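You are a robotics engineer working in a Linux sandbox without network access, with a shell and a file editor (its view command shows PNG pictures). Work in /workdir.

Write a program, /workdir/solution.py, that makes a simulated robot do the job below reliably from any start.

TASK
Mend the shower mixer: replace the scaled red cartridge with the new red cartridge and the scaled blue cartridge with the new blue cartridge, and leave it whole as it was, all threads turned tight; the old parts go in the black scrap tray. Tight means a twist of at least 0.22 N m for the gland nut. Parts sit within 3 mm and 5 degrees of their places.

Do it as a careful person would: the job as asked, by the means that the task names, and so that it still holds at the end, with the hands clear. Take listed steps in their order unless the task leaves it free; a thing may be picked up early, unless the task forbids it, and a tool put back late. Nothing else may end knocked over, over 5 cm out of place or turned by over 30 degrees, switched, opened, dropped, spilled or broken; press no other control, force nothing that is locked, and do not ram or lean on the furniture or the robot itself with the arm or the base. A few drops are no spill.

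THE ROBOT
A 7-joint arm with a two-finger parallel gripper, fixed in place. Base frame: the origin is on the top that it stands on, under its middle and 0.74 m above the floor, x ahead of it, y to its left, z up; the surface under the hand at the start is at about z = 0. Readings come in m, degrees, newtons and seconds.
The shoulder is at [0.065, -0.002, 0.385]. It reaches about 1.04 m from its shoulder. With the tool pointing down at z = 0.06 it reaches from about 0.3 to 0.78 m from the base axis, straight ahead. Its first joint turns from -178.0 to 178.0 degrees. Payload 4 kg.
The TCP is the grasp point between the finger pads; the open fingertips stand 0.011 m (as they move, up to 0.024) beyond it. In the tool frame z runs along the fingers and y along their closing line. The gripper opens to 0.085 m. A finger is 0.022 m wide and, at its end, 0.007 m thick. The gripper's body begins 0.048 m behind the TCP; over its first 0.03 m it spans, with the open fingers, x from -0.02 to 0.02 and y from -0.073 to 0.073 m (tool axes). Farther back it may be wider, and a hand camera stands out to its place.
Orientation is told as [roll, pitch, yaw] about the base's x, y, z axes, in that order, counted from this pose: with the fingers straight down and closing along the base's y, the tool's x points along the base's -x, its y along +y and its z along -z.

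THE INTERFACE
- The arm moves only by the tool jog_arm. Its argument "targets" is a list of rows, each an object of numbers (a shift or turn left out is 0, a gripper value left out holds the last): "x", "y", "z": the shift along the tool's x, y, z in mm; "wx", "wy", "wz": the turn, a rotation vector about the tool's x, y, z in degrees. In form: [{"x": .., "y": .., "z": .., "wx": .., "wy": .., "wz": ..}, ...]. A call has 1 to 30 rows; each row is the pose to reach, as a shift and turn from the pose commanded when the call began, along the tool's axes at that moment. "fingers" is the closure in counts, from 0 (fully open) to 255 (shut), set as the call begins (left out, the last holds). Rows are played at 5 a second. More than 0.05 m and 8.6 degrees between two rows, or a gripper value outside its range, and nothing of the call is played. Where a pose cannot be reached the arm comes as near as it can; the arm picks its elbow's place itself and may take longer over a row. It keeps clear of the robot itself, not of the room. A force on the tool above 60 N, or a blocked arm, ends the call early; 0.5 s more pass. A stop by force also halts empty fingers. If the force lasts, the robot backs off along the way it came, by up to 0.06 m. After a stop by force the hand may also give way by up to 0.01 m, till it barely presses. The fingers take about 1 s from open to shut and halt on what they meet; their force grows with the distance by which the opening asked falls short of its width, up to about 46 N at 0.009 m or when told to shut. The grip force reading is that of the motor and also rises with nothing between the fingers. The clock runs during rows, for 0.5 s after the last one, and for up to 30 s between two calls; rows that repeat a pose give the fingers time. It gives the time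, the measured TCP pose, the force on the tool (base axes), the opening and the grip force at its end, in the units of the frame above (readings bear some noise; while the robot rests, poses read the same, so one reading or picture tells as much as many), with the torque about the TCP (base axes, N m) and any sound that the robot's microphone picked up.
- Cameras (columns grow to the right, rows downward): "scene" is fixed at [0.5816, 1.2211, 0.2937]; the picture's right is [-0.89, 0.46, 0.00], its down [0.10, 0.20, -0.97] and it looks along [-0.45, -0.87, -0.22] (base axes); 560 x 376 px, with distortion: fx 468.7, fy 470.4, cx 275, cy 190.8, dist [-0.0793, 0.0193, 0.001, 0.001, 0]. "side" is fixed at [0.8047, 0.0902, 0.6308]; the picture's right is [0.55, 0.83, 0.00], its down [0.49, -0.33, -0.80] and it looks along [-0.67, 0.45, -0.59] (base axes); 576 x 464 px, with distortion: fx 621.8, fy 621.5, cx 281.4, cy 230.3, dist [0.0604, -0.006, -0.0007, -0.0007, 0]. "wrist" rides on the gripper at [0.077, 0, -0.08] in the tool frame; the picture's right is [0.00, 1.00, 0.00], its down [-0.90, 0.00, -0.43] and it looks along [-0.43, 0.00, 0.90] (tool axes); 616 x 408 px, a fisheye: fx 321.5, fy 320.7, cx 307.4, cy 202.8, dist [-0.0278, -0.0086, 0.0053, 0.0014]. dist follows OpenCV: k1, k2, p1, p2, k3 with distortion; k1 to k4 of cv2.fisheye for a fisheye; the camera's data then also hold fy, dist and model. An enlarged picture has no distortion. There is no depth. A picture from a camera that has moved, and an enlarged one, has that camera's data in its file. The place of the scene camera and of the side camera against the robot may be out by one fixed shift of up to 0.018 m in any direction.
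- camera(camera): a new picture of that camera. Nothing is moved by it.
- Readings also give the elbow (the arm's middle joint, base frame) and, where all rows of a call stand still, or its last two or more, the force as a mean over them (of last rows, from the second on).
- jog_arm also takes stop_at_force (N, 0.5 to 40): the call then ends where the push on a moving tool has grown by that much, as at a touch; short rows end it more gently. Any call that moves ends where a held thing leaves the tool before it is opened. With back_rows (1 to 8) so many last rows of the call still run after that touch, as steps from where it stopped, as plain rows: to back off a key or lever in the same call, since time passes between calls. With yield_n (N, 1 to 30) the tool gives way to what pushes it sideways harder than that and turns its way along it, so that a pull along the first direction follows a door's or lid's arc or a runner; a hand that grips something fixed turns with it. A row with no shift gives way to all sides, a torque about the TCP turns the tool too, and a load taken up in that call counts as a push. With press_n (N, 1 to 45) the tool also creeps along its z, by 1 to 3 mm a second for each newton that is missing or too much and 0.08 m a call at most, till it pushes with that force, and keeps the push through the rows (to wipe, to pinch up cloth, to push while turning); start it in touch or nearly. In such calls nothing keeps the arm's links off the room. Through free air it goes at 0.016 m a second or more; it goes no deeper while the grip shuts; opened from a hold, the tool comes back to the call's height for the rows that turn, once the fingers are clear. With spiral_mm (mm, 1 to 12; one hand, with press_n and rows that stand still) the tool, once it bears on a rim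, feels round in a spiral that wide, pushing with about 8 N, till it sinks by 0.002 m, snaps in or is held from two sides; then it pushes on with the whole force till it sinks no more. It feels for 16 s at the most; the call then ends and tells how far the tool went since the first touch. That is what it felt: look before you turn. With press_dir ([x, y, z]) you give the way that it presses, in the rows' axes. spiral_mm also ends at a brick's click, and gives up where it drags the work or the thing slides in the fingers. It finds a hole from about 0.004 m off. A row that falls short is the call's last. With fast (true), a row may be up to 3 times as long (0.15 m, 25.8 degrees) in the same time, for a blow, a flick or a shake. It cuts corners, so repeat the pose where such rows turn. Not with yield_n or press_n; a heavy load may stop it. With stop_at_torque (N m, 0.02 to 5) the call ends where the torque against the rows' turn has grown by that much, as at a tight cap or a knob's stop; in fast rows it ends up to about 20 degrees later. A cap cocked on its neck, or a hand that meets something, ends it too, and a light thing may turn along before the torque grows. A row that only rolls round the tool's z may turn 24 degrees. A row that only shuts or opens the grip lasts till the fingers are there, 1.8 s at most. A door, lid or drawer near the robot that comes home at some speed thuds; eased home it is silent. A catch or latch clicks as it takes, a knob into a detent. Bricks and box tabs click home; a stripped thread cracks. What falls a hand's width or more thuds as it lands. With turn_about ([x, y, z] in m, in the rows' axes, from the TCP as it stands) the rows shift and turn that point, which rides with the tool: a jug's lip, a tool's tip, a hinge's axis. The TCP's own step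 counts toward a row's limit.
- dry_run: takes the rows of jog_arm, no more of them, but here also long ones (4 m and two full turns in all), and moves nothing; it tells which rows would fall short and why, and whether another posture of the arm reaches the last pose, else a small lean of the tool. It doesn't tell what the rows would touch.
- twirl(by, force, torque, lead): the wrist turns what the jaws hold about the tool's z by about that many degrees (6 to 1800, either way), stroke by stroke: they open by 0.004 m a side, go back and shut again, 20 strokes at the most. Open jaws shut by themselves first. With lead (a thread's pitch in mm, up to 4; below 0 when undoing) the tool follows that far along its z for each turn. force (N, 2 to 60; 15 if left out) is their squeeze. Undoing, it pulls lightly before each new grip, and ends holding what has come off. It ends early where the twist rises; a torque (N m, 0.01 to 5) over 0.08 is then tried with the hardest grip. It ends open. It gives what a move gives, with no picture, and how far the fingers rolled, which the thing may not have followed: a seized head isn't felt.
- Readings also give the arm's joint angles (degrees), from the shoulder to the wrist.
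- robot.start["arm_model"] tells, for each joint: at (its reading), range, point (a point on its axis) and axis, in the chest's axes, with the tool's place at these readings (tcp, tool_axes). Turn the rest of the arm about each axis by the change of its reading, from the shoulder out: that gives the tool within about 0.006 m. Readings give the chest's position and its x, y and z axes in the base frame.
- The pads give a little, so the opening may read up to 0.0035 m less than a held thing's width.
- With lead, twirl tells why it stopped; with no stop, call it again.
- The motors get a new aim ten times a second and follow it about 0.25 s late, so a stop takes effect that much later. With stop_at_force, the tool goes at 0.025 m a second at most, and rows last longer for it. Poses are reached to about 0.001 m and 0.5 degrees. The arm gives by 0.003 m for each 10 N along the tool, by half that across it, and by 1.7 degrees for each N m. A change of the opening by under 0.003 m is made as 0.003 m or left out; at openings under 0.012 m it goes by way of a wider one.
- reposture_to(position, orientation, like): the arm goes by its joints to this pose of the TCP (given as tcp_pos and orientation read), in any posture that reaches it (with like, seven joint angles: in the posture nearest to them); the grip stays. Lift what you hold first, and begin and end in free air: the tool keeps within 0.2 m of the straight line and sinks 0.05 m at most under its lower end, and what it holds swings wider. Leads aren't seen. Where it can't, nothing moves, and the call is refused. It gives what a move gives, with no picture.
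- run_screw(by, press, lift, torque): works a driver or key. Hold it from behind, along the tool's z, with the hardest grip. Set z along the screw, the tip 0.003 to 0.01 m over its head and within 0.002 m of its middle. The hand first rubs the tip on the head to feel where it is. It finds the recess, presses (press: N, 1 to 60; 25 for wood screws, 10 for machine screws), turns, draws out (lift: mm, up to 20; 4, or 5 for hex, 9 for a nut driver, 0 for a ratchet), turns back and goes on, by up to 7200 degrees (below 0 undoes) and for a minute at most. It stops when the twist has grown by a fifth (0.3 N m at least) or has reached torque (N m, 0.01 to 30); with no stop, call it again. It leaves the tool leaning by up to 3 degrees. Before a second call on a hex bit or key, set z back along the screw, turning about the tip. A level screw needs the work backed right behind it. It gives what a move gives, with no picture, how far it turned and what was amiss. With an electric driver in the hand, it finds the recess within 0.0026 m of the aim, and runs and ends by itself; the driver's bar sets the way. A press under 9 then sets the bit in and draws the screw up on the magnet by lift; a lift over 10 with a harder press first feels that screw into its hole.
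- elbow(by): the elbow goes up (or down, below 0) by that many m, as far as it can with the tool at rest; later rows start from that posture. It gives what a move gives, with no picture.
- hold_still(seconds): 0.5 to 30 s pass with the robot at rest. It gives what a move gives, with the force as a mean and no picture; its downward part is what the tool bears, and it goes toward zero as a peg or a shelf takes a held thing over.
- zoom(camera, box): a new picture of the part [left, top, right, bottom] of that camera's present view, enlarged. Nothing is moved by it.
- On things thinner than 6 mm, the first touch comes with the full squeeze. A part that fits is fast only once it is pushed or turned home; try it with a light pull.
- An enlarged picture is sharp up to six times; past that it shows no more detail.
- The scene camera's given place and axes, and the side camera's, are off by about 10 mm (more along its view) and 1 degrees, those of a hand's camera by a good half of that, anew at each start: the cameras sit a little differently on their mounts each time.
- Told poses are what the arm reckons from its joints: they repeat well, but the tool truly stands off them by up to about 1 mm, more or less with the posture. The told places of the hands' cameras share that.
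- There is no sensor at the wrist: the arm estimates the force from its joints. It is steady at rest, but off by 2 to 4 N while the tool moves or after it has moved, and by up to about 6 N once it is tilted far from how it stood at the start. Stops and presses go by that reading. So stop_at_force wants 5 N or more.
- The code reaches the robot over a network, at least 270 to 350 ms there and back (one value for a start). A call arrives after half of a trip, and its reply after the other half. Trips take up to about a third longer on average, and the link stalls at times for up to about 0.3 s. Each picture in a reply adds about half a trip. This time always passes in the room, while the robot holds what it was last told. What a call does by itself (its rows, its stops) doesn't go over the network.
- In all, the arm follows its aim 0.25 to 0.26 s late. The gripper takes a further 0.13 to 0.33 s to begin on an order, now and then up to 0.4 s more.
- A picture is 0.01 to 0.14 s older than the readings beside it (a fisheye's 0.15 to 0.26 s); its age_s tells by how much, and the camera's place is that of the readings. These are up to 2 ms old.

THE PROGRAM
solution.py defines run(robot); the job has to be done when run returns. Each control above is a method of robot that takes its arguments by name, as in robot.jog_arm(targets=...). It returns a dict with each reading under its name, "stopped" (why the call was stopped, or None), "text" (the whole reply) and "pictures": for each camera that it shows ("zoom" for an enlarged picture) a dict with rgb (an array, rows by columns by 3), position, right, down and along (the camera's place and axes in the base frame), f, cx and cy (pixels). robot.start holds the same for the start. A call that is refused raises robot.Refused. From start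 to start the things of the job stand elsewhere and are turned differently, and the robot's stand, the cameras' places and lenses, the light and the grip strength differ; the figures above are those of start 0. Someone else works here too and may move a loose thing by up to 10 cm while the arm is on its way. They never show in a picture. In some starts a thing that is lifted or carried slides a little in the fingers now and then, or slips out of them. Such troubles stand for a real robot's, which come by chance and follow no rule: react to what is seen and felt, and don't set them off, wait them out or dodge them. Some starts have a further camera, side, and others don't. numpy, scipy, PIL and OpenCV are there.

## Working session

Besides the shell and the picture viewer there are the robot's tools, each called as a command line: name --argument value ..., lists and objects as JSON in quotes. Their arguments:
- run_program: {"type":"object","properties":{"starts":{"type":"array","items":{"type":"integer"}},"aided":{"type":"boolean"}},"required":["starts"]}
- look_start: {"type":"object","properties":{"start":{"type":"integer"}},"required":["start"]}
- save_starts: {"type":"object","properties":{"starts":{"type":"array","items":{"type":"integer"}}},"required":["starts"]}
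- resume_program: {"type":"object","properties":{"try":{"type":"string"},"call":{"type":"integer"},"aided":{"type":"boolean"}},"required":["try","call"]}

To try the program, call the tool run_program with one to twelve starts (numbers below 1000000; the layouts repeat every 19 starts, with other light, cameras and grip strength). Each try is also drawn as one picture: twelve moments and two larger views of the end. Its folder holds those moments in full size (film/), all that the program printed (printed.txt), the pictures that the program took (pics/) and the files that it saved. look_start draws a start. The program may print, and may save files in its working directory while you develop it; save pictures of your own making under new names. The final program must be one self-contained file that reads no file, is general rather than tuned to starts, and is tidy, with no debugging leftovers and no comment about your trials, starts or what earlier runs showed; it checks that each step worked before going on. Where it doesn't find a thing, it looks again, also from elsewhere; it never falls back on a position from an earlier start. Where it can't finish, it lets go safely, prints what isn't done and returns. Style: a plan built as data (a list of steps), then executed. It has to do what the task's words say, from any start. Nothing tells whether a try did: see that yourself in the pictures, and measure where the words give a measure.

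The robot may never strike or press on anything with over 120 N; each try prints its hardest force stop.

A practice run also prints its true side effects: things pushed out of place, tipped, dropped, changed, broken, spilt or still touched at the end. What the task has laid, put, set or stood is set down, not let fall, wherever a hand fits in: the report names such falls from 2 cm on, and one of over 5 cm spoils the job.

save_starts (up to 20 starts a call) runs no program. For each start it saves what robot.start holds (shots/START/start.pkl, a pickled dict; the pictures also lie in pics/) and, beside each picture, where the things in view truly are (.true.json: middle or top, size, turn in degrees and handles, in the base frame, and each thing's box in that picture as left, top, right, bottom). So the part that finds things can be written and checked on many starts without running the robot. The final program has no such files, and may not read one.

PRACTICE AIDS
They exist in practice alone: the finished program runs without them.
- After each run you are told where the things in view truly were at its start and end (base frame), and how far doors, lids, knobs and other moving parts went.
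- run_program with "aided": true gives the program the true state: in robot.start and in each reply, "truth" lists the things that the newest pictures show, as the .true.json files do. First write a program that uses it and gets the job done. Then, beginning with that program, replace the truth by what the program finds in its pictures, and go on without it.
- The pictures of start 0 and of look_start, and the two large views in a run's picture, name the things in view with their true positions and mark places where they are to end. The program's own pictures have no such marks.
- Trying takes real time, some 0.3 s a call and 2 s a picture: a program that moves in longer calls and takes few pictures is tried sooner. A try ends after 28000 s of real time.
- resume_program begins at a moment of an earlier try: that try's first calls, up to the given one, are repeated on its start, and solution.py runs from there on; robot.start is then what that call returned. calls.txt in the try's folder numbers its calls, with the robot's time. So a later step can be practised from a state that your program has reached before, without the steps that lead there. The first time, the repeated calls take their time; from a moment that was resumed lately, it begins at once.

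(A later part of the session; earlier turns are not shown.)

```bash
cd /workdir && cat mock.py; wc -l runs/011_start*/log.txt
```

```text
import sys,json,types
from dev import *
def layout(s):
    T={}
    for f in glob.glob(f'shots/{s}/pics/*.true.json'):
        d=json.load(open(f))
        for t in (d if isinstance(d,list) else d.get('things',d)): T[t['name']]=t
    return T
import pickle
class Fake:
    class Refused(Exception): pass
    def __init__(s,n,drop=0,seed=0):
        s.rng=np.random.default_rng(seed); s.drop=drop
        st=pickle.load(open(f'shots/{n}/start.pkl','rb')); s.start=st; a=Arm(s); s.pose=a.pose.copy(); s.gap=.085; s.t=0; s.calls=0; s.pics=0
        T={}
        for k in (n,n+19,n+38):
            if glob.glob(f'shots/{k}'): T.update(layout(k))
        s.T=T; s.w=w=Scene(); m=T['shower mixer body']; w.put(w.mixer,standing(*m['centre'][:2],0,m['yaw']))
        t=T['black scrap tray']; w.put(w.tray,standing(*t['top'][:2],0,t['yaw']))
        for c in ('new red cartridge','new blue cartridge'):
            t=T[c]; p=w.named(c)
            p.pose=standing(*t['centre'][:2],t['centre'][2]-.035) if t['tilt']<10 else standing(*t['centre'][:2],0,s.rng.uniform(0,360))@shift(-.035)@p.rests[1]
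        for p in w.parts:
            if isinstance(p,Nut): p.wound=1150; p.pose=p.pose@turn(z=s.rng.uniform(0,60))
        s.held=None; s.q7=st['joint angles'][6]; s.tz=0; s.fz=0; s.worst=[9,9,0]; s.dl=s.q7+wrap(polar(s.pose)[3]-s.q7)
    def reply(s,stopped=None,heard=''):
        R=s.pose[:3,:3]@np.diag([-1.,1,-1])
        return dict(tcp_pos=s.pose[:3,3].round(4),orientation=Rotation.from_matrix(R).as_euler('xyz',degrees=True).round(1),finger_gap=s.gap,grasp_force=45*bool(s.held),force=[0,0,s.fz],torque=[0,0,s.tz],stopped=stopped,text='',heard=heard,**{'joint angles':[0]*6+[s.q7]})
    def hold_still(s,seconds): return s.reply()
    def elbow(s,by): return s.reply()
    def support(s,p):
        seat=s.w.mixer.pose@p.seat
        if np.linalg.norm((seat-p.pose)[:2,3])<.003: return seat[2,3]+(p.stop if isinstance(p,Nut) else 0),True
        if (np.abs(apply(inverse(s.w.tray.pose),p.place)[:2])<.05).all(): return .004,False
        return 0,False
    def jog_arm(s,targets,fingers=None,fast=False,stop_at_force=None,stop_at_torque=None,**k):
        s.calls+=1; s.t+=.9; assert 1<=len(targets)<=30; heard=''
        if fingers is not None:
            want=.085*(1-fingers/255)
            if want>s.gap: 
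                if s.held:
                    p=s.held; z,seat=s.support(p); h=lowest(p.pose,p.shape.corners)-z
                    if h>.002: print('   released',p.name,'from',round(h,4))
                    p.fitted=seat
                s.held=None; s.gap=want
            elif not s.held:
                s.gap=want
                for p in s.w.parts:
                    c=apply(inverse(s.pose)@p.pose,[(0,0,z) for z in np.linspace(0,p.shape.corners[:,2].max(),20)])
                    if want<p.width and ((np.abs(c[:,0])<.011)&(np.abs(c[:,1])<.005)&(c[:,2]<.022)&(c[:,2]>-.01)).any():
                        if not s.held or p.width>s.held.width: s.held=p
                if s.held: s.gap=s.held.width; s.g=inverse(s.pose)@s.held.pose
            if targets==[{}]: s.t+=.7
        start=getattr(s,'cmd',s.pose); prev=start
        for r in targets:
            P=start@shift(*[r.get(a,0)/1000 for a in 'xyz'])@turn(*[r.get(a,0) for a in('wx','wy','wz')])
            d=untwist(inverse(prev)@P); rot=np.linalg.norm(d[3:]); pure=np.linalg.norm(d[3:5])<.01
            assert np.linalg.norm(d[:3])<(.15 if fast else .05) and rot<(25.8 if fast else 24 if pure else 8.6),(d,fast)
            s.t+=max(.2,np.linalg.norm(d[:3])/.025 if stop_at_force else 0); prev=P
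            st,b,ro=posture(P); s.dl+=wrap(polar(P)[3]-s.dl)
            if s.calls>3:
                s.worst=[min(s.worst[0],round(.735-st,3)),min(s.worst[1],round(b)),max(s.worst[2],round(abs(ro)),round(abs(s.dl)))]
            s.q7=s.dl+wrap(ro-s.dl); s.pose=s.cmd=P; s.fz=0
            p=s.held
            if p:
                p.pose=P@s.g
                if isinstance(p,Nut) and p.fitted and (p.wound>0 or d[5]>1):
                    p.wound+=d[5]; s.tz=max(0,p.wound-1147)*.09
                    if stop_at_torque and d[5]>0 and s.tz>stop_at_torque: 
                        back=p.wound-1145; p.wound=1145; s.pose=s.cmd=P@turn(z=-back); s.tz=0; return s.reply('torque')
                    continue
                z,seat=s.support(p); h=lowest(p.pose,p.shape.corners)-z
                if h>.004: p.fitted=False
                if h<0:
                    s.pose=raised(P,-h); p.pose=s.pose@s.g; s.fz=-h*2400
                    if isinstance(p,Handle) and seat and s.fz>20: heard='snap'
                    if stop_at_force and s.fz>stop_at_force: s.cmd=s.pose; return s.reply('force')
                if fast and s.rng.random()<s.drop:
                    rest=p.rests[s.rng.integers(len(p.rests))]
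                    while True:
                        q=p.place[:2]+s.rng.normal(0,.1,2)
                        if all(np.linalg.norm(q-o.place[:2])>(.16 if o is s.w.mixer or isinstance(o,(Plate,Tray)) or isinstance(p,Plate) else .08) for o in s.w.known(p)) and .3<radius(q)<.8 and -15<azimuth(q)<88: break
                    p.pose=standing(*q,0,s.rng.uniform(0,360))@rest; s.held=None; s.gap=0; print('   DROP',p.name,fmt(p.pose),round(radius(q),2),round(azimuth(q))); return s.reply('slipped')
            if fast:
                pts=apply(P,hand_cloud(s.gap)[::5]) 
                if pts[:,2].min()<.125 and abs(d[0])+abs(d[1])>.01 and np.linalg.norm((P-start)[:2,3])>.02: print('   low',round(pts[:,2].min(),3))
        return s.reply(heard=heard)
class F:
    good=True; score=1
    def __init__(s,p): s.pose=p.copy()
def play(n,drop=0,seed=0):
    r=Fake(n,drop,seed); w=r.w
    def look(j):
        r.pics+=1; r.t+=.6
        if j.held: j.held.pose=j.arm.pose@j.grip
        return types.SimpleNamespace(hand=j.arm.pose)
    Job.look=look; Job.look_closer=lambda j,v,*a:[v]
    def true(t):
        p=w.named(t.name).pose
        return F(p)
    Scene.track=lambda s,t,v:true(t); Scene.discover=lambda s,t,v,**k:true(t); Scene.settle=lambda s,t,v:true(t); Scene.in_hand=lambda s,t,v:true(t)
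    Scene.calibrate=lambda s,v:0; Scene.learn_table=lambda s,v:0; Scene.is_bare=lambda *a:True
    def mg(s,v):
        c=s.cells.reshape(*CELLS,3); m=w.mixer.pose; l=apply(inverse(m),c); s.bare=(l[...,1]>-.2)&(l[...,1]<.2)&(np.abs(l[...,0])<.5)
        L=r.T.get('mixer leaflet')
        if L: s.tall=np.linalg.norm(c[...,:2]-L['centre'][:2],axis=2)<.12; s.bare&=~s.tall
    Scene.map_ground=mg
    sd=Job.set_down
    def set_down(j,*a,**k):
        p=j.held; sd(j,*a,**k)
        if V or not p.upright: print('     down',p.name,fmt(p.pose),'lean',round(angle(j.arm.aim[:3,2],-UP)))
    Job.set_down=set_down
    t0=time.time(); run(r); Job.set_down=sd
    print(n,'t',round(r.t),'calls',r.calls,'pics',r.pics,'cpu',round(time.time()-t0),'worst',r.worst,[p.name for p in w.parts if p.fitted!=(not p.name.startswith('scaled'))])
V=False
if __name__=='__main__':
    V='v' in sys.argv[1]; drop=float(sys.argv[2])
    for n in sys.argv[3:]: play(int(n)%19,drop,int(n))
  173 runs/011_start0/log.txt
  307 runs/011_start14/log.txt
   65 runs/011_start3/log.txt
   51 runs/011_start4/log.txt
  596 total
```

```bash
cd /workdir && tail -n 30 runs/011_start3/log.txt; echo; tail -n 28 runs/011_start4/log.txt
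```

```text
    track #40 mixer: s0.78 n727 [232.3, 523.2, -0.1] y79.7 t0.0 d[-0.4, 0.0, 0.1] r[-0.0, 0.1, -0.1] err [-0.7, -0.8, -0.1] cpu0
    settle #40 blue handle: s0.81 n218 [241.3, 572.4, 82.9] y79.7 t0.0 d[-0.0, -0.0, 0.0] r[-0.0, 0.0, -0.0] err [0.3, -0.6, -0.1] cpu0
  home_in #44 [-0.3, 0.7, 0.4] -> None p[241.0, 573.1, 168.9] az168.9 roll22 lean0.2 F[3.3, -0.7, 1.8] Tz-0.07 gap0.0706 q[11, 59, 30]
  feel #45 [0.1099] -> False p[242.0, 572.1, 109.5] az109.9 roll22 lean0.2 F[-0.5, -0.5, 1.3] Tz0.03 gap0.0706 q[10, 52, 30]
    heard pop
  feel #47 [0.1717] -> False p[242.0, 572.3, 172.0] az171.7 roll22 lean0.3 F[2.0, -0.3, -0.4] Tz-0.02 gap0.0413 q[11, 59, 29]
  look #49 t129.1 p[448.0, 426.0, 173.0] roll27 lean0 cam[76.6, -0.5, -80.1]
    in_hand #49 blue handle: s0.90 n129 [448.1, 426.3, 145.7] y59.8 t0.2 d[-0.3, -0.1, -0.7] r[0.3, -0.1, 0.0] err [0.0, 0.3, 0.7] cpu0
    bare True [447.5, 427.5, 0.0] y60.0 t0.0
  home_in #53 [0.8, 0.2, -0.4] -> None p[448.5, 427.5, 171.9] az171.9 roll27 lean0.5 F[2.1, -1.0, 0.4] Tz0.01 gap0.0413 q[14, 57, 36]
  feel #55 [0.0243] -> False p[448.3, 428.6, 27.9] az24.3 roll27 lean0.3 F[-0.1, -1.8, 4.5] Tz-0.03 gap0.0413 q[12, 42, 38]
  look #59 t148.2 p[448.0, 427.0, 169.0] roll27 lean0 cam[76.2, 0.1, -80.0]
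    track #59 blue handle: s0.85 n218 [448.5, 428.5, 0.3] y59.8 t0.0 d[0.4, -0.2, 0.3] r[-0.0, -0.0, 0.0] err [0.5, -0.5, 0.3] cpu0
== remove cover plate #59 t148.2 real523
  look #61 t151.6 p[232.0, 523.0, 169.0] roll8 lean0 cam[76.6, 0.1, -79.9]
    track #61 mixer: s0.73 n586 [232.4, 523.6, -0.1] y79.7 t0.0 d[0.1, 0.4, -0.0] r[-0.0, 0.0, 0.0] err [-0.6, 0.6, -0.1] cpu0
    settle #61 cover plate: s0.73 n222 [232.4, 523.5, 70.9] y79.7 t0.0 d[-0.0, -0.0, 0.0] r[-0.0, 0.0, -0.0] err [-0.6, -0.5, -0.1] cpu0
  home_in #65 [-0.5, -0.8, -0.3] -> None p[232.0, 522.8, 168.2] az168.2 roll8 lean0.1 F[1.9, -0.3, -1.5] Tz-0.09 gap0.078 q[13, 52, 17]
  feel #66 [0.0929] -> False p[232.1, 522.6, 92.4] az92.9 roll8 lean0.1 F[3.4, 0.1, 2.4] Tz0.07 gap0.078 q[12, 43, 19]
  feel #68 [0.1686] -> False p[232.2, 522.8, 168.4] az168.6 roll8 lean0.1 F[2.6, -0.6, 2.1] Tz-0.01 gap0.0562 q[12, 52, 17]
  look #70 t169.9 p[358.0, 472.0, 168.0] roll17 lean0 cam[76.4, -0.1, -80.7]
    in_hand #70 cover plate: s0.87 n214 [357.8, 472.6, 146.7] y74.9 t0.1 d[0.0, -0.5, 0.2] r[0.2, -0.1, 0.0] err [-0.1, -0.5, 0.7] cpu0
    bare True [357.5, 472.5, 0.0] y75.0 t0.0
!! remove cover plate: the cover plate can't be put down in this grip
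!! remove cover plate: the cover plate can't be put down in this grip
!! remove cover plate: the cover plate can't be put down in this grip
!! remove cover plate: the cover plate can't be put down in this grip
!! remove cover plate: the cover plate can't be put down in this grip
!! Not done: remove cover plate; remove red gland nut; scrap scaled red cartridge; fit new red cartridge; fit red gland nut; tighten red gland nut; remove blue gland nut; scrap scaled blue cartridge; fit new blue cartridge; fit blue gland nut; tighten blue gland nut; fit cover plate; fit red handle; fit blue handle; inspect mixer
END 183.3 641

  feel #25 [0.1105] -> False p[637.8, 112.5, 110.1] az110.5 roll67 lean0.3 F[0.7, -1.5, -0.5] Tz0.27 gap0.0705 q[0, 50, 67]
    heard pop
  feel #27 [0.1717] -> False p[638.6, 112.7, 171.5] az171.7 roll67 lean0.4 F[-1.1, -1.8, -0.6] Tz0.0 gap0.0411 q[0, 58, 67]
  look #29 t90.1 p[642.0, -8.0, 171.0] roll46 lean0 cam[76.9, -0.7, -80.4]
    in_hand #29 red handle: s0.82 n130 [641.6, -7.7, 144.6] y149.9 t0.1 d[-0.6, 0.2, -0.1] r[0.1, -0.2, -0.0] err [-0.4, -0.8, 1.6] cpu0
    bare True [642.5, -7.5, 0.0] y150.0 t0.0
  home_in #30 [0.2, 0.0, 0.5] -> None p[643.2, -7.8, 172.2] az172.2 roll46 lean0.2 F[-0.7, -0.4, -1.3] Tz0.21 gap0.0411 q[8, 57, 51]
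  feel #32 [0.0237] -> True p[643.8, -7.5, 28.0] az28.0 roll46 lean0.2 F[1.5, -1.9, 0.5] Tz0.24 gap0.0411 q[6, 42, 51]
  look #36 t105.4 p[643.0, -7.0, 168.0] roll46 lean0 cam[77.0, -0.8, -80.3]
    track #36 red handle: s0.75 n218 [642.3, -7.3, 0.1] y149.9 t0.0 d[-0.9, -0.2, 0.1] r[0.0, 0.0, 0.0] err [0.3, -0.3, 0.1] cpu0
== remove blue handle #36 t105.4 real372
  look #38 t109.2 p[538.0, 106.0, 168.0] roll36 lean0 cam[77.1, -0.8, -80.2]
    track #38 mixer: s0.82 n672 [587.9, 109.9, 0.5] y-176.8 t0.1 d[0.1, -0.2, 0.2] r[-0.1, 0.0, 0.1] err [-0.1, -0.1, 0.5] cpu0
    settle #38 blue handle: s0.78 n220 [538.1, 107.2, 83.6] y-176.8 t0.0 d[0.0, 0.1, 0.1] r[0.0, -0.0, -0.0] err [0.1, 0.2, 0.6] cpu0
  home_in #40 [-0.1, 0.1, 0.3] -> None p[538.0, 107.3, 168.8] az168.8 roll36 lean0.3 F[0.5, -0.3, -0.8] Tz0.1 gap0.0699 q[6, 44, 41]
  feel #41 [0.1106] -> False p[537.7, 106.8, 109.9] az110.6 roll36 lean0.3 F[0.7, 0.4, 0.2] Tz0.15 gap0.0699 q[5, 36, 42]
    heard pop
  feel #43 [0.1714] -> False p[537.9, 107.2, 171.9] az171.4 roll35 lean0.5 F[-0.2, -0.6, -1.6] Tz0.18 gap0.0417 q[6, 44, 40]
  look #45 t125.1 p[432.0, 352.0, 170.0] roll32 lean0 cam[77.1, -1.0, -80.2]
    in_hand #45 blue handle: s0.77 n127 [430.7, 352.2, 147.6] y-149.9 t0.1 d[-1.0, -0.6, 3.7] r[-0.1, 0.0, 0.0] err [-0.3, 0.2, 0.6] cpu0
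    bare True [432.5, 352.5, 0.0] y-150.0 t0.0
!! remove blue handle: the blue handle can't be put down in this grip
!! remove blue handle: the blue handle can't be put down in this grip
!! remove blue handle: the blue handle can't be put down in this grip
!! remove blue handle: the blue handle can't be put down in this grip
!! remove blue handle: the blue handle can't be put down in this grip
!! Not done: remove blue handle; remove cover plate; remove red gland nut; scrap scaled red cartridge; fit new red cartridge; fit red gland nut; tighten red gland nut; remove blue gland nut; scrap scaled blue cartridge; fit new blue cartridge; fit blue gland nut; tighten blue gland nut; fit cover plate; fit red handle; fit blue handle; inspect mixer
END 139.4 492
```

```bash
cd /workdir && grep -n "==" runs/011_start0/log.txt; sed -n '/== remove cover/,/== remove red gland/p' runs/011_start0/log.txt; tail -n 16 runs/011_start0/log.txt
```

```text
1:== survey mixer #0 t0.0 real0
12:== find scrap tray #16 t39.4 real123
14:== find new red cartridge #16 t39.4 real141
16:== find new blue cartridge #16 t39.4 real172
18:== map_table mixer #16 t39.4 real191
19:== remove red handle #16 t39.4 real191
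34:== remove blue handle #37 t109.6 real403
49:== remove cover plate #53 t145.5 real521
62:== remove red gland nut #67 t173.2 real604
86:== scrap scaled red cartridge #107 t277.7 real1065
100:== fit new red cartridge #128 t322.3 real1221
116:== fit red gland nut #151 t367.6 real1392
132:== tighten red gland nut #176 t413.4 real1571
150:== remove blue gland nut #203 t492.2 real1881
== remove cover plate #53 t145.5 real521
  look #55 t148.8 p[199.0, 532.0, 168.0] roll37 lean0 cam[76.4, -0.4, -80.1]
    track #55 mixer: s0.75 n562 [199.4, 532.5, -0.2] y113.1 t0.1 d[-0.3, 0.1, -0.2] r[-0.0, -0.0, 0.1] err [-0.6, 0.5, -0.2] cpu0
    settle #55 cover plate: s0.81 n220 [199.3, 532.4, 70.8] y113.1 t0.1 d[-0.0, 0.0, 0.0] r[0.0, 0.0, 0.0] err [-0.7, 0.4, -0.2] cpu0
  home_in #59 [0.5, -0.1, 0.8] -> None p[199.8, 532.3, 169.3] az169.3 roll38 lean0.1 F[-1.1, 1.2, -0.3] Tz-0.08 gap0.078 q[2, 52, 39]
  feel #60 [0.0928] -> False p[199.2, 532.4, 92.4] az92.8 roll38 lean0.1 F[-0.6, 1.1, -0.2] Tz-0.06 gap0.078 q[2, 42, 40]
  feel #62 [0.1685] -> False p[199.5, 532.5, 168.0] az168.5 roll38 lean0.1 F[-1.7, -0.4, -2.7] Tz-0.24 gap0.056 q[2, 51, 39]
    heard thud
  STOP stopped in row 5: the held thing left the tool; the commanded pose is now the measured one
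!! remove cover plate: stopped in row 5: the held thing left the tool; the commanded pose is now the measured one
  look #66 t170.9 p[396.0, 462.0, 360.0] roll0 lean22 cam[76.5, 0.1, -80.1]
    discover #66 cover plate: s0.77 n304 [275.6, 520.7, 0.2] y109.3 t0.0  err [-2.4, 0.7, -5.8] cpu0
!! remove cover plate: there is no way to take the cover plate
== remove red gland nut #67 t173.2 real604
  roll #216 [-300.0, 0.002, 15.0] -> False p[180.0, 578.5, 77.1] az77.1 roll150 lean0.2 F[-5.0, 2.0, -0.3] Tz-0.07 gap0.0388 q[-44, 58, 119]
  roll #218 [300.0] -> False p[179.7, 578.3, 77.2] az77.1 roll-150 lean0.2 F[0.3, 1.6, -1.3] Tz-0.12 gap0.0564 q[57, 66, -113]
  roll #220 [-300.0, 0.002, 15.0] -> False p[180.0, 578.4, 79.1] az78.8 roll150 lean0.2 F[3.4, -0.9, 1.8] Tz-0.11 gap0.0388 q[-45, 59, 118]
  roll #222 [300.0] -> False p[180.0, 578.2, 79.1] az78.8 roll-150 lean0.2 F[0.7, 1.5, -0.8] Tz-0.12 gap0.0564 q[50, 61, -116]
  roll #224 [-300.0, 0.002, 15.0] -> False p[180.0, 578.1, 80.1] az80.4 roll150 lean0.2 F[-0.1, 1.2, -0.2] Tz0.04 gap0.0388 q[-47, 60, 118]
  roll #226 [300.0] -> False p[179.2, 578.1, 80.3] az80.4 roll-150 lean0.1 F[0.2, 0.2, -1.5] Tz-0.04 gap0.0564 q[48, 60, -118]
  roll #228 [-64.9156, 0.002, 15.0] -> False p[180.0, 578.4, 80.3] az80.8 roll-85 lean0.1 F[1.1, 0.9, 0.6] Tz-0.09 gap0.0388 q[26, 51, -65]
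  feel #229 [0.0868] -> False p[179.7, 578.3, 86.5] az86.8 roll-85 lean0.1 F[-0.7, 2.5, -2.4] Tz-0.14 gap0.0388 q[27, 52, -65]
  feel #230 [0.1691] -> False p[179.8, 578.1, 168.9] az169.1 roll-85 lean0.1 F[-1.6, -0.8, -0.8] Tz0.05 gap0.0388 q[30, 61, -67]
!! remove blue gland nut: the blue gland nut can't be put down in this grip
!! remove blue gland nut: the blue gland nut can't be put down in this grip
!! remove blue gland nut: the blue gland nut can't be put down in this grip
!! remove blue gland nut: the blue gland nut can't be put down in this grip
!! remove blue gland nut: the blue gland nut can't be put down in this grip
!! Not done: remove blue gland nut; scrap scaled blue cartridge; fit new blue cartridge; fit blue gland nut; tighten blue gland nut; fit cover plate; fit red handle; fit blue handle; inspect mixer
END 585.4 2257
```

```bash
cd /workdir && grep -l "left the tool" runs/*/calls.txt runs/*/printed.txt runs/*/log.txt 2>/dev/null; head -c 1500 runs/011_start0/calls.txt; echo; grep -n "left the" runs/*/calls.txt | cut -c1-250; ls runs/011_start0/film; ls runs
```

```text
runs/011_start0/printed.txt
runs/011_start0/log.txt
1 1.8 s jog_arm
2 5.2 s jog_arm
3 5.6 s camera
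4 8.6 s jog_arm
5 8.9 s camera
6 11.9 s jog_arm
7 12.3 s camera
8 15.3 s jog_arm
9 15.6 s camera
10 29.1 s jog_arm
11 29.5 s camera
12 32.7 s jog_arm
13 33.0 s camera
14 36.4 s jog_arm
15 39.4 s elbow
16 39.8 s camera
17 72.2 s jog_arm
18 72.6 s camera
19 74.7 s jog_arm
20 75.7 s jog_arm
21 76.8 s jog_arm
22 77.9 s jog_arm
23 81.5 s jog_arm
24 84.2 s jog_arm
25 87.6 s jog_arm
26 90.3 s jog_arm
27 90.7 s camera
28 92.6 s jog_arm
29 93.6 s jog_arm
30 94.7 s jog_arm
31 95.8 s jog_arm
32 102.6 s jog_arm
33 104.3 s jog_arm
34 105.9 s jog_arm
35 107.9 s jog_arm
36 109.6 s jog_arm
37 109.9 s camera
38 113.8 s jog_arm
39 114.1 s camera
40 116.2 s jog_arm
41 117.3 s jog_arm
42 120.9 s jog_arm
43 123.3 s jog_arm
44 126.8 s jog_arm
45 129.7 s jog_arm
46 130.1 s camera
47 131.7 s jog_arm
48 138.6 s jog_arm
49 140.1 s jog_arm
50 141.8 s jog_arm
51 143.7 s jog_arm
52 145.5 s jog_arm
53 145.8 s camera
54 148.8 s jog_arm
55 149.1 s camera
56 150.9 s jog_arm
57 152.0 s jog_arm
58 153.0 s jog_arm
59 154.1 s jog_arm
60 158.6 s jog_arm
61 160.9 s jog_arm
62 165.0 s jog_arm
63 167.1 s jog_arm
64 168.5 s hold_still
65 170.9 s jog_arm
66 171.3 s camera
67 173.2 s hold_still
68 177.2 s jog_arm
69 180.2 s elbow
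70 180.5 s camera
71 182.3 s jog_arm
72 183.4 s jog_arm
73 184.4 s jog_arm
74 185.5 s jog_arm
75 190.6 s jog_arm
76 193.0 s jog_arm
77 197.6 s jog_arm
78 199.1 s jog_arm
79 204.1 s jog_arm
80 205.9 s jog_arm
81 211.1 s jog_arm
82 212.8 s jog_arm
8
00_0s.png
01_36s.png
02_84s.png
03_110s.png
04_139s.png
05_167s.png
06_218s.png
07_258s.png
08_320s.png
09_404s.png
10_477s.png
11_586s.png
002_start0
004_start0
005_start0
006_start0
007_start0
008_start0
008_start1
008_start2
008_start3
008_start4
008_start8
009_start12
010_start15
010_start17
010_start7
010_start9
011_start0
011_start14
011_start3
011_start4
```

```bash
cd /workdir && grep -h "in_hand" runs/011_start*/log.txt | cut -c1-190; sed -n '/== tighten red/,/== remove blue gland/p' runs/011_start14/log.txt | cut -c1-170
```

```text
    in_hand #27 red handle: s0.90 n127 [416.7, 396.2, 144.4] y89.8 t0.5 d[-0.4, -0.6, -0.5] r[-0.1, -0.1, -0.0] err [-0.3, 0.4, 0.4] cpu0
    in_hand #46 blue handle: s0.82 n126 [325.5, 396.3, 142.9] y89.6 t0.6 d[-0.8, 0.1, -0.5] r[0.2, 0.1, -0.0] err [-0.4, 0.1, 0.9] cpu0
    in_hand #97 red gland nut: s0.73 n101 [356.7, 606.8, 144.7] y135.5 t0.4 d[-0.5, -0.3, -0.9] r[-0.0, -0.1, 0.0] err [-0.3, -0.3, 1.7] cpu0
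    in_hand #118 scaled red cartridge: s0.60 n50 [275.1, 736.7, 143.5] y150.0 t0.5 d[-0.5, -0.4, -0.7] r[-0.3, 0.2, 0.0] err [-0.9, -0.0, 0.5] cpu0
    in_hand #140 new red cartridge: s0.35 n129 [200.3, 462.0, 143.9] y37.8 t0.2 d[-0.4, -1.0, -0.2] r[0.0, -0.1, 0.0] err [-0.7, 0.1, -0.1] cpu0
    in_hand #163 red gland nut: s0.63 n201 [200.4, 462.2, 144.8] y143.2 t0.3 d[-0.5, -0.4, 0.7] r[-0.4, 0.3, 0.0] err [-0.6, 0.3, 0.8] cpu0
    in_hand #28 red handle: s0.82 n128 [598.5, 382.0, 144.3] y59.8 t0.2 d[0.3, -0.2, -0.5] r[-0.1, 0.1, -0.0] err [-0.5, -0.9, 0.3] cpu0
    in_hand #49 blue handle: s0.85 n126 [281.6, 383.5, 144.1] y89.8 t0.4 d[0.2, -0.2, -0.4] r[-0.2, 0.3, -0.0] err [-0.3, -0.4, 0.1] cpu0
    in_hand #67 cover plate: s0.81 n206 [371.9, 502.5, 146.0] y89.6 t0.1 d[-0.3, -0.5, -0.1] r[-0.1, 0.0, -0.1] err [-0.1, -0.5, 1.0] cpu0
    in_hand #106 red gland nut: s0.72 n101 [281.6, 472.9, 144.0] y134.8 t0.3 d[-0.7, -0.2, -0.8] r[-0.1, -0.3, -0.0] err [-0.5, -0.1, 1.0] cpu0
    in_hand #127 scaled red cartridge: s0.78 n83 [367.4, 765.8, 137.7] y135.1 t7.9 d[-3.4, -3.4, -8.4] r[-5.7, 5.6, 0.1] err [0.0, -0.1, -8.6] cpu0
    in_hand #129 scaled red cartridge: s0.72 n82 [400.0, 806.3, 144.1] y150.3 t0.3 d[-0.2, 0.6, -0.3] r[0.1, -0.0, 0.0] err [0.2, 1.4, -8.9] cpu0
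    in_hand #151 new red cartridge: s0.30 n138 [479.3, 422.6, 144.6] y33.6 t0.4 d[-0.6, -1.1, -0.4] r[-0.2, 0.2, 0.0] err [-0.4, -0.4, -0.4] cpu0
    in_hand #177 red gland nut: s0.44 n203 [475.6, 428.6, 143.2] y108.8 t0.6 d[-1.1, -0.9, -1.0] r[-0.2, 0.5, 0.0] err [-1.3, -0.4, 0.1] cpu0
    in_hand #250 blue gland nut: s0.73 n100 [282.0, 471.1, 145.3] y135.0 t0.2 d[-0.4, -0.6, -0.1] r[-0.1, -0.1, -0.0] err [-1.0, -0.9, 0.3] cpu0
    in_hand #268 scaled blue cartridge: s0.58 n32 [372.5, 765.6, 146.0] y105.0 t0.6 d[0.2, 0.1, 0.9] r[-0.2, 0.2, 0.0] err [-1.1, -0.5, 0.0] cpu0
    in_hand #289 new blue cartridge: s0.34 n130 [495.8, 527.5, 145.7] y18.4 t0.2 d[0.5, -0.4, 0.8] r[-0.1, 0.1, -0.0] err [-1.2, -0.4, 0.7] cpu0
    in_hand #314 blue gland nut: s0.59 n202 [497.9, 519.8, 144.7] y123.9 t0.2 d[0.1, -0.7, 0.6] r[0.0, -0.1, 0.1] err [-1.1, -1.2, 0.7] cpu0
    in_hand #368 cover plate: s0.85 n207 [580.8, 472.8, 147.0] y78.5 t0.4 d[-0.1, -0.3, -0.1] r[-0.1, 0.0, -0.1] err [-0.2, -0.1, -0.0] cpu0
    in_hand #390 red handle: s0.77 n270 [484.5, 416.6, 145.2] y78.9 t0.5 d[0.2, -0.5, 0.8] r[-0.0, 0.1, -0.0] err [-0.4, -0.3, 1.2] cpu0
    in_hand #421 blue handle: s0.76 n265 [503.8, 514.0, 144.5] y78.5 t0.5 d[0.3, -0.4, 1.2] r[-0.1, 0.0, 0.0] err [-0.1, -0.9, 0.4] cpu0
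    in_hand #28 red handle: s0.90 n132 [147.0, 353.1, 145.8] y89.8 t0.3 d[-0.6, 0.7, 0.1] r[0.2, 0.2, -0.0] err [0.1, 0.1, 0.8] cpu0
    in_hand #49 blue handle: s0.90 n129 [448.1, 426.3, 145.7] y59.8 t0.2 d[-0.3, -0.1, -0.7] r[0.3, -0.1, 0.0] err [0.0, 0.3, 0.7] cpu0
    in_hand #70 cover plate: s0.87 n214 [357.8, 472.6, 146.7] y74.9 t0.1 d[0.0, -0.5, 0.2] r[0.2, -0.1, 0.0] err [-0.1, -0.5, 0.7] cpu0
    in_hand #29 red handle: s0.82 n130 [641.6, -7.7, 144.6] y149.9 t0.1 d[-0.6, 0.2, -0.1] r[0.1, -0.2, -0.0] err [-0.4, -0.8, 1.6] cpu0
    in_hand #45 blue handle: s0.77 n127 [430.7, 352.2, 147.6] y-149.9 t0.1 d[-1.0, -0.6, 3.7] r[-0.1, 0.0, 0.0] err [-0.3, 0.2, 0.6] cpu0
== tighten red gland nut #192 t442.3 real1676
  look #195 t450.3 p[504.0, 439.0, 169.0] roll154 lean0 cam[77.4, -0.4, -80.0]
    track #195 mixer: s0.63 n695 [514.0, 488.3, 0.2] y78.7 t0.1 d[0.0, 0.2, 0.1] r[-0.0, -0.0, 0.1] err [-0.1, 0.3, 0.2] cpu0
    settle #195 red gland nut: s0.62 n135 [504.1, 439.2, 55.3] y108.4 t0.1 d[-0.1, -0.0, 0.1] r[-0.0, 0.0, -0.7] err [-0.9, 0.2, 0.3] cpu0
  home_in #199 [-0.4, -0.3, 0.7] -> None p[503.7, 438.9, 169.2] az169.2 roll153 lean0.3 F[-2.0, 3.4, -0.8] Tz0.07 gap0.0672 q[-19, 64, 143]
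  feel #200 [0.0803] -> False p[503.3, 438.9, 79.8] az80.3 roll153 lean0.2 F[-0.7, 0.9, -0.5] Tz0.01 gap0.0672 q[-16, 54, 142]
  roll #202 [303.178, 0.002, 15.0] -> False p[503.9, 438.3, 78.4] az78.6 roll-150 lean0.2 F[0.2, 0.8, -1.4] Tz-0.06 gap0.0392 q[52, 67, -120]
  roll #204 [-300.0] -> False p[503.3, 438.9, 78.0] az78.6 roll150 lean0.2 F[-1.7, 1.5, 0.0] Tz0.02 gap0.0564 q[-54, 67, 120]
  roll #206 [300.0007, 0.002, 15.0] -> False p[504.2, 438.1, 76.4] az76.9 roll-150 lean0.3 F[1.3, -0.2, 0.7] Tz-0.02 gap0.0388 q[42, 62, -124]
  roll #208 [-300.0] -> False p[503.8, 438.7, 76.8] az76.9 roll151 lean0.3 F[-1.4, 2.9, -0.1] Tz-0.02 gap0.0564 q[-55, 68, 119]
  roll #210 [300.0007, 0.002, 15.0] -> False p[504.1, 438.3, 74.8] az75.2 roll-150 lean0.3 F[2.5, 1.5, -0.9] Tz-0.01 gap0.0388 q[39, 60, -126]
  roll #212 [-300.0] -> False p[503.4, 438.6, 75.1] az75.2 roll150 lean0.2 F[-1.6, 3.0, -0.4] Tz0.21 gap0.0564 q[-50, 65, 121]
  roll #214 [300.0007, 0.002, 10.0] -> True p[505.2, 439.6, 73.6] az74.2 roll-39 lean0.4 F[-3.6, 2.1, 0.4] Tz-0.18 gap0.0392 q[-12, 53, -48]
  roll #215 [1.5] -> False p[505.4, 439.6, 73.7] az74.2 roll-40 lean0.3 F[-4.4, -0.4, 1.3] Tz0.07 gap0.0388 q[-12, 53, -48]
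  roll #216 [1.5] -> False p[505.5, 439.7, 73.7] az74.2 roll-41 lean0.2 F[-1.9, 0.7, 0.0] Tz0.68 gap0.0392 q[-12, 53, -48]
  roll #217 [1.5] -> False p[505.6, 439.7, 73.6] az74.2 roll-42 lean0.2 F[-1.0, 0.3, -0.1] Tz1.01 gap0.0392 q[-11, 53, -49]
  look #221 t521.7 p[505.0, 439.0, 168.0] roll-44 lean0 cam[76.9, 0.4, -80.1]
    track #221 mixer: s0.64 n863 [514.0, 488.3, -0.5] y78.6 t0.0 d[0.0, -0.0, -0.6] r[-0.1, 0.1, -0.1] err [-0.0, 0.3, -0.5] cpu0
    settle #221 red gland nut: s0.65 n134 [504.3, 439.0, 49.0] y-86.4 t0.3 d[1.4, 0.2, -0.1] r[-0.0, -0.0, -1.6] err [-0.7, 0.0, 0.0] cpu0
== remove blue gland nut #221 t521.7 real1963
```

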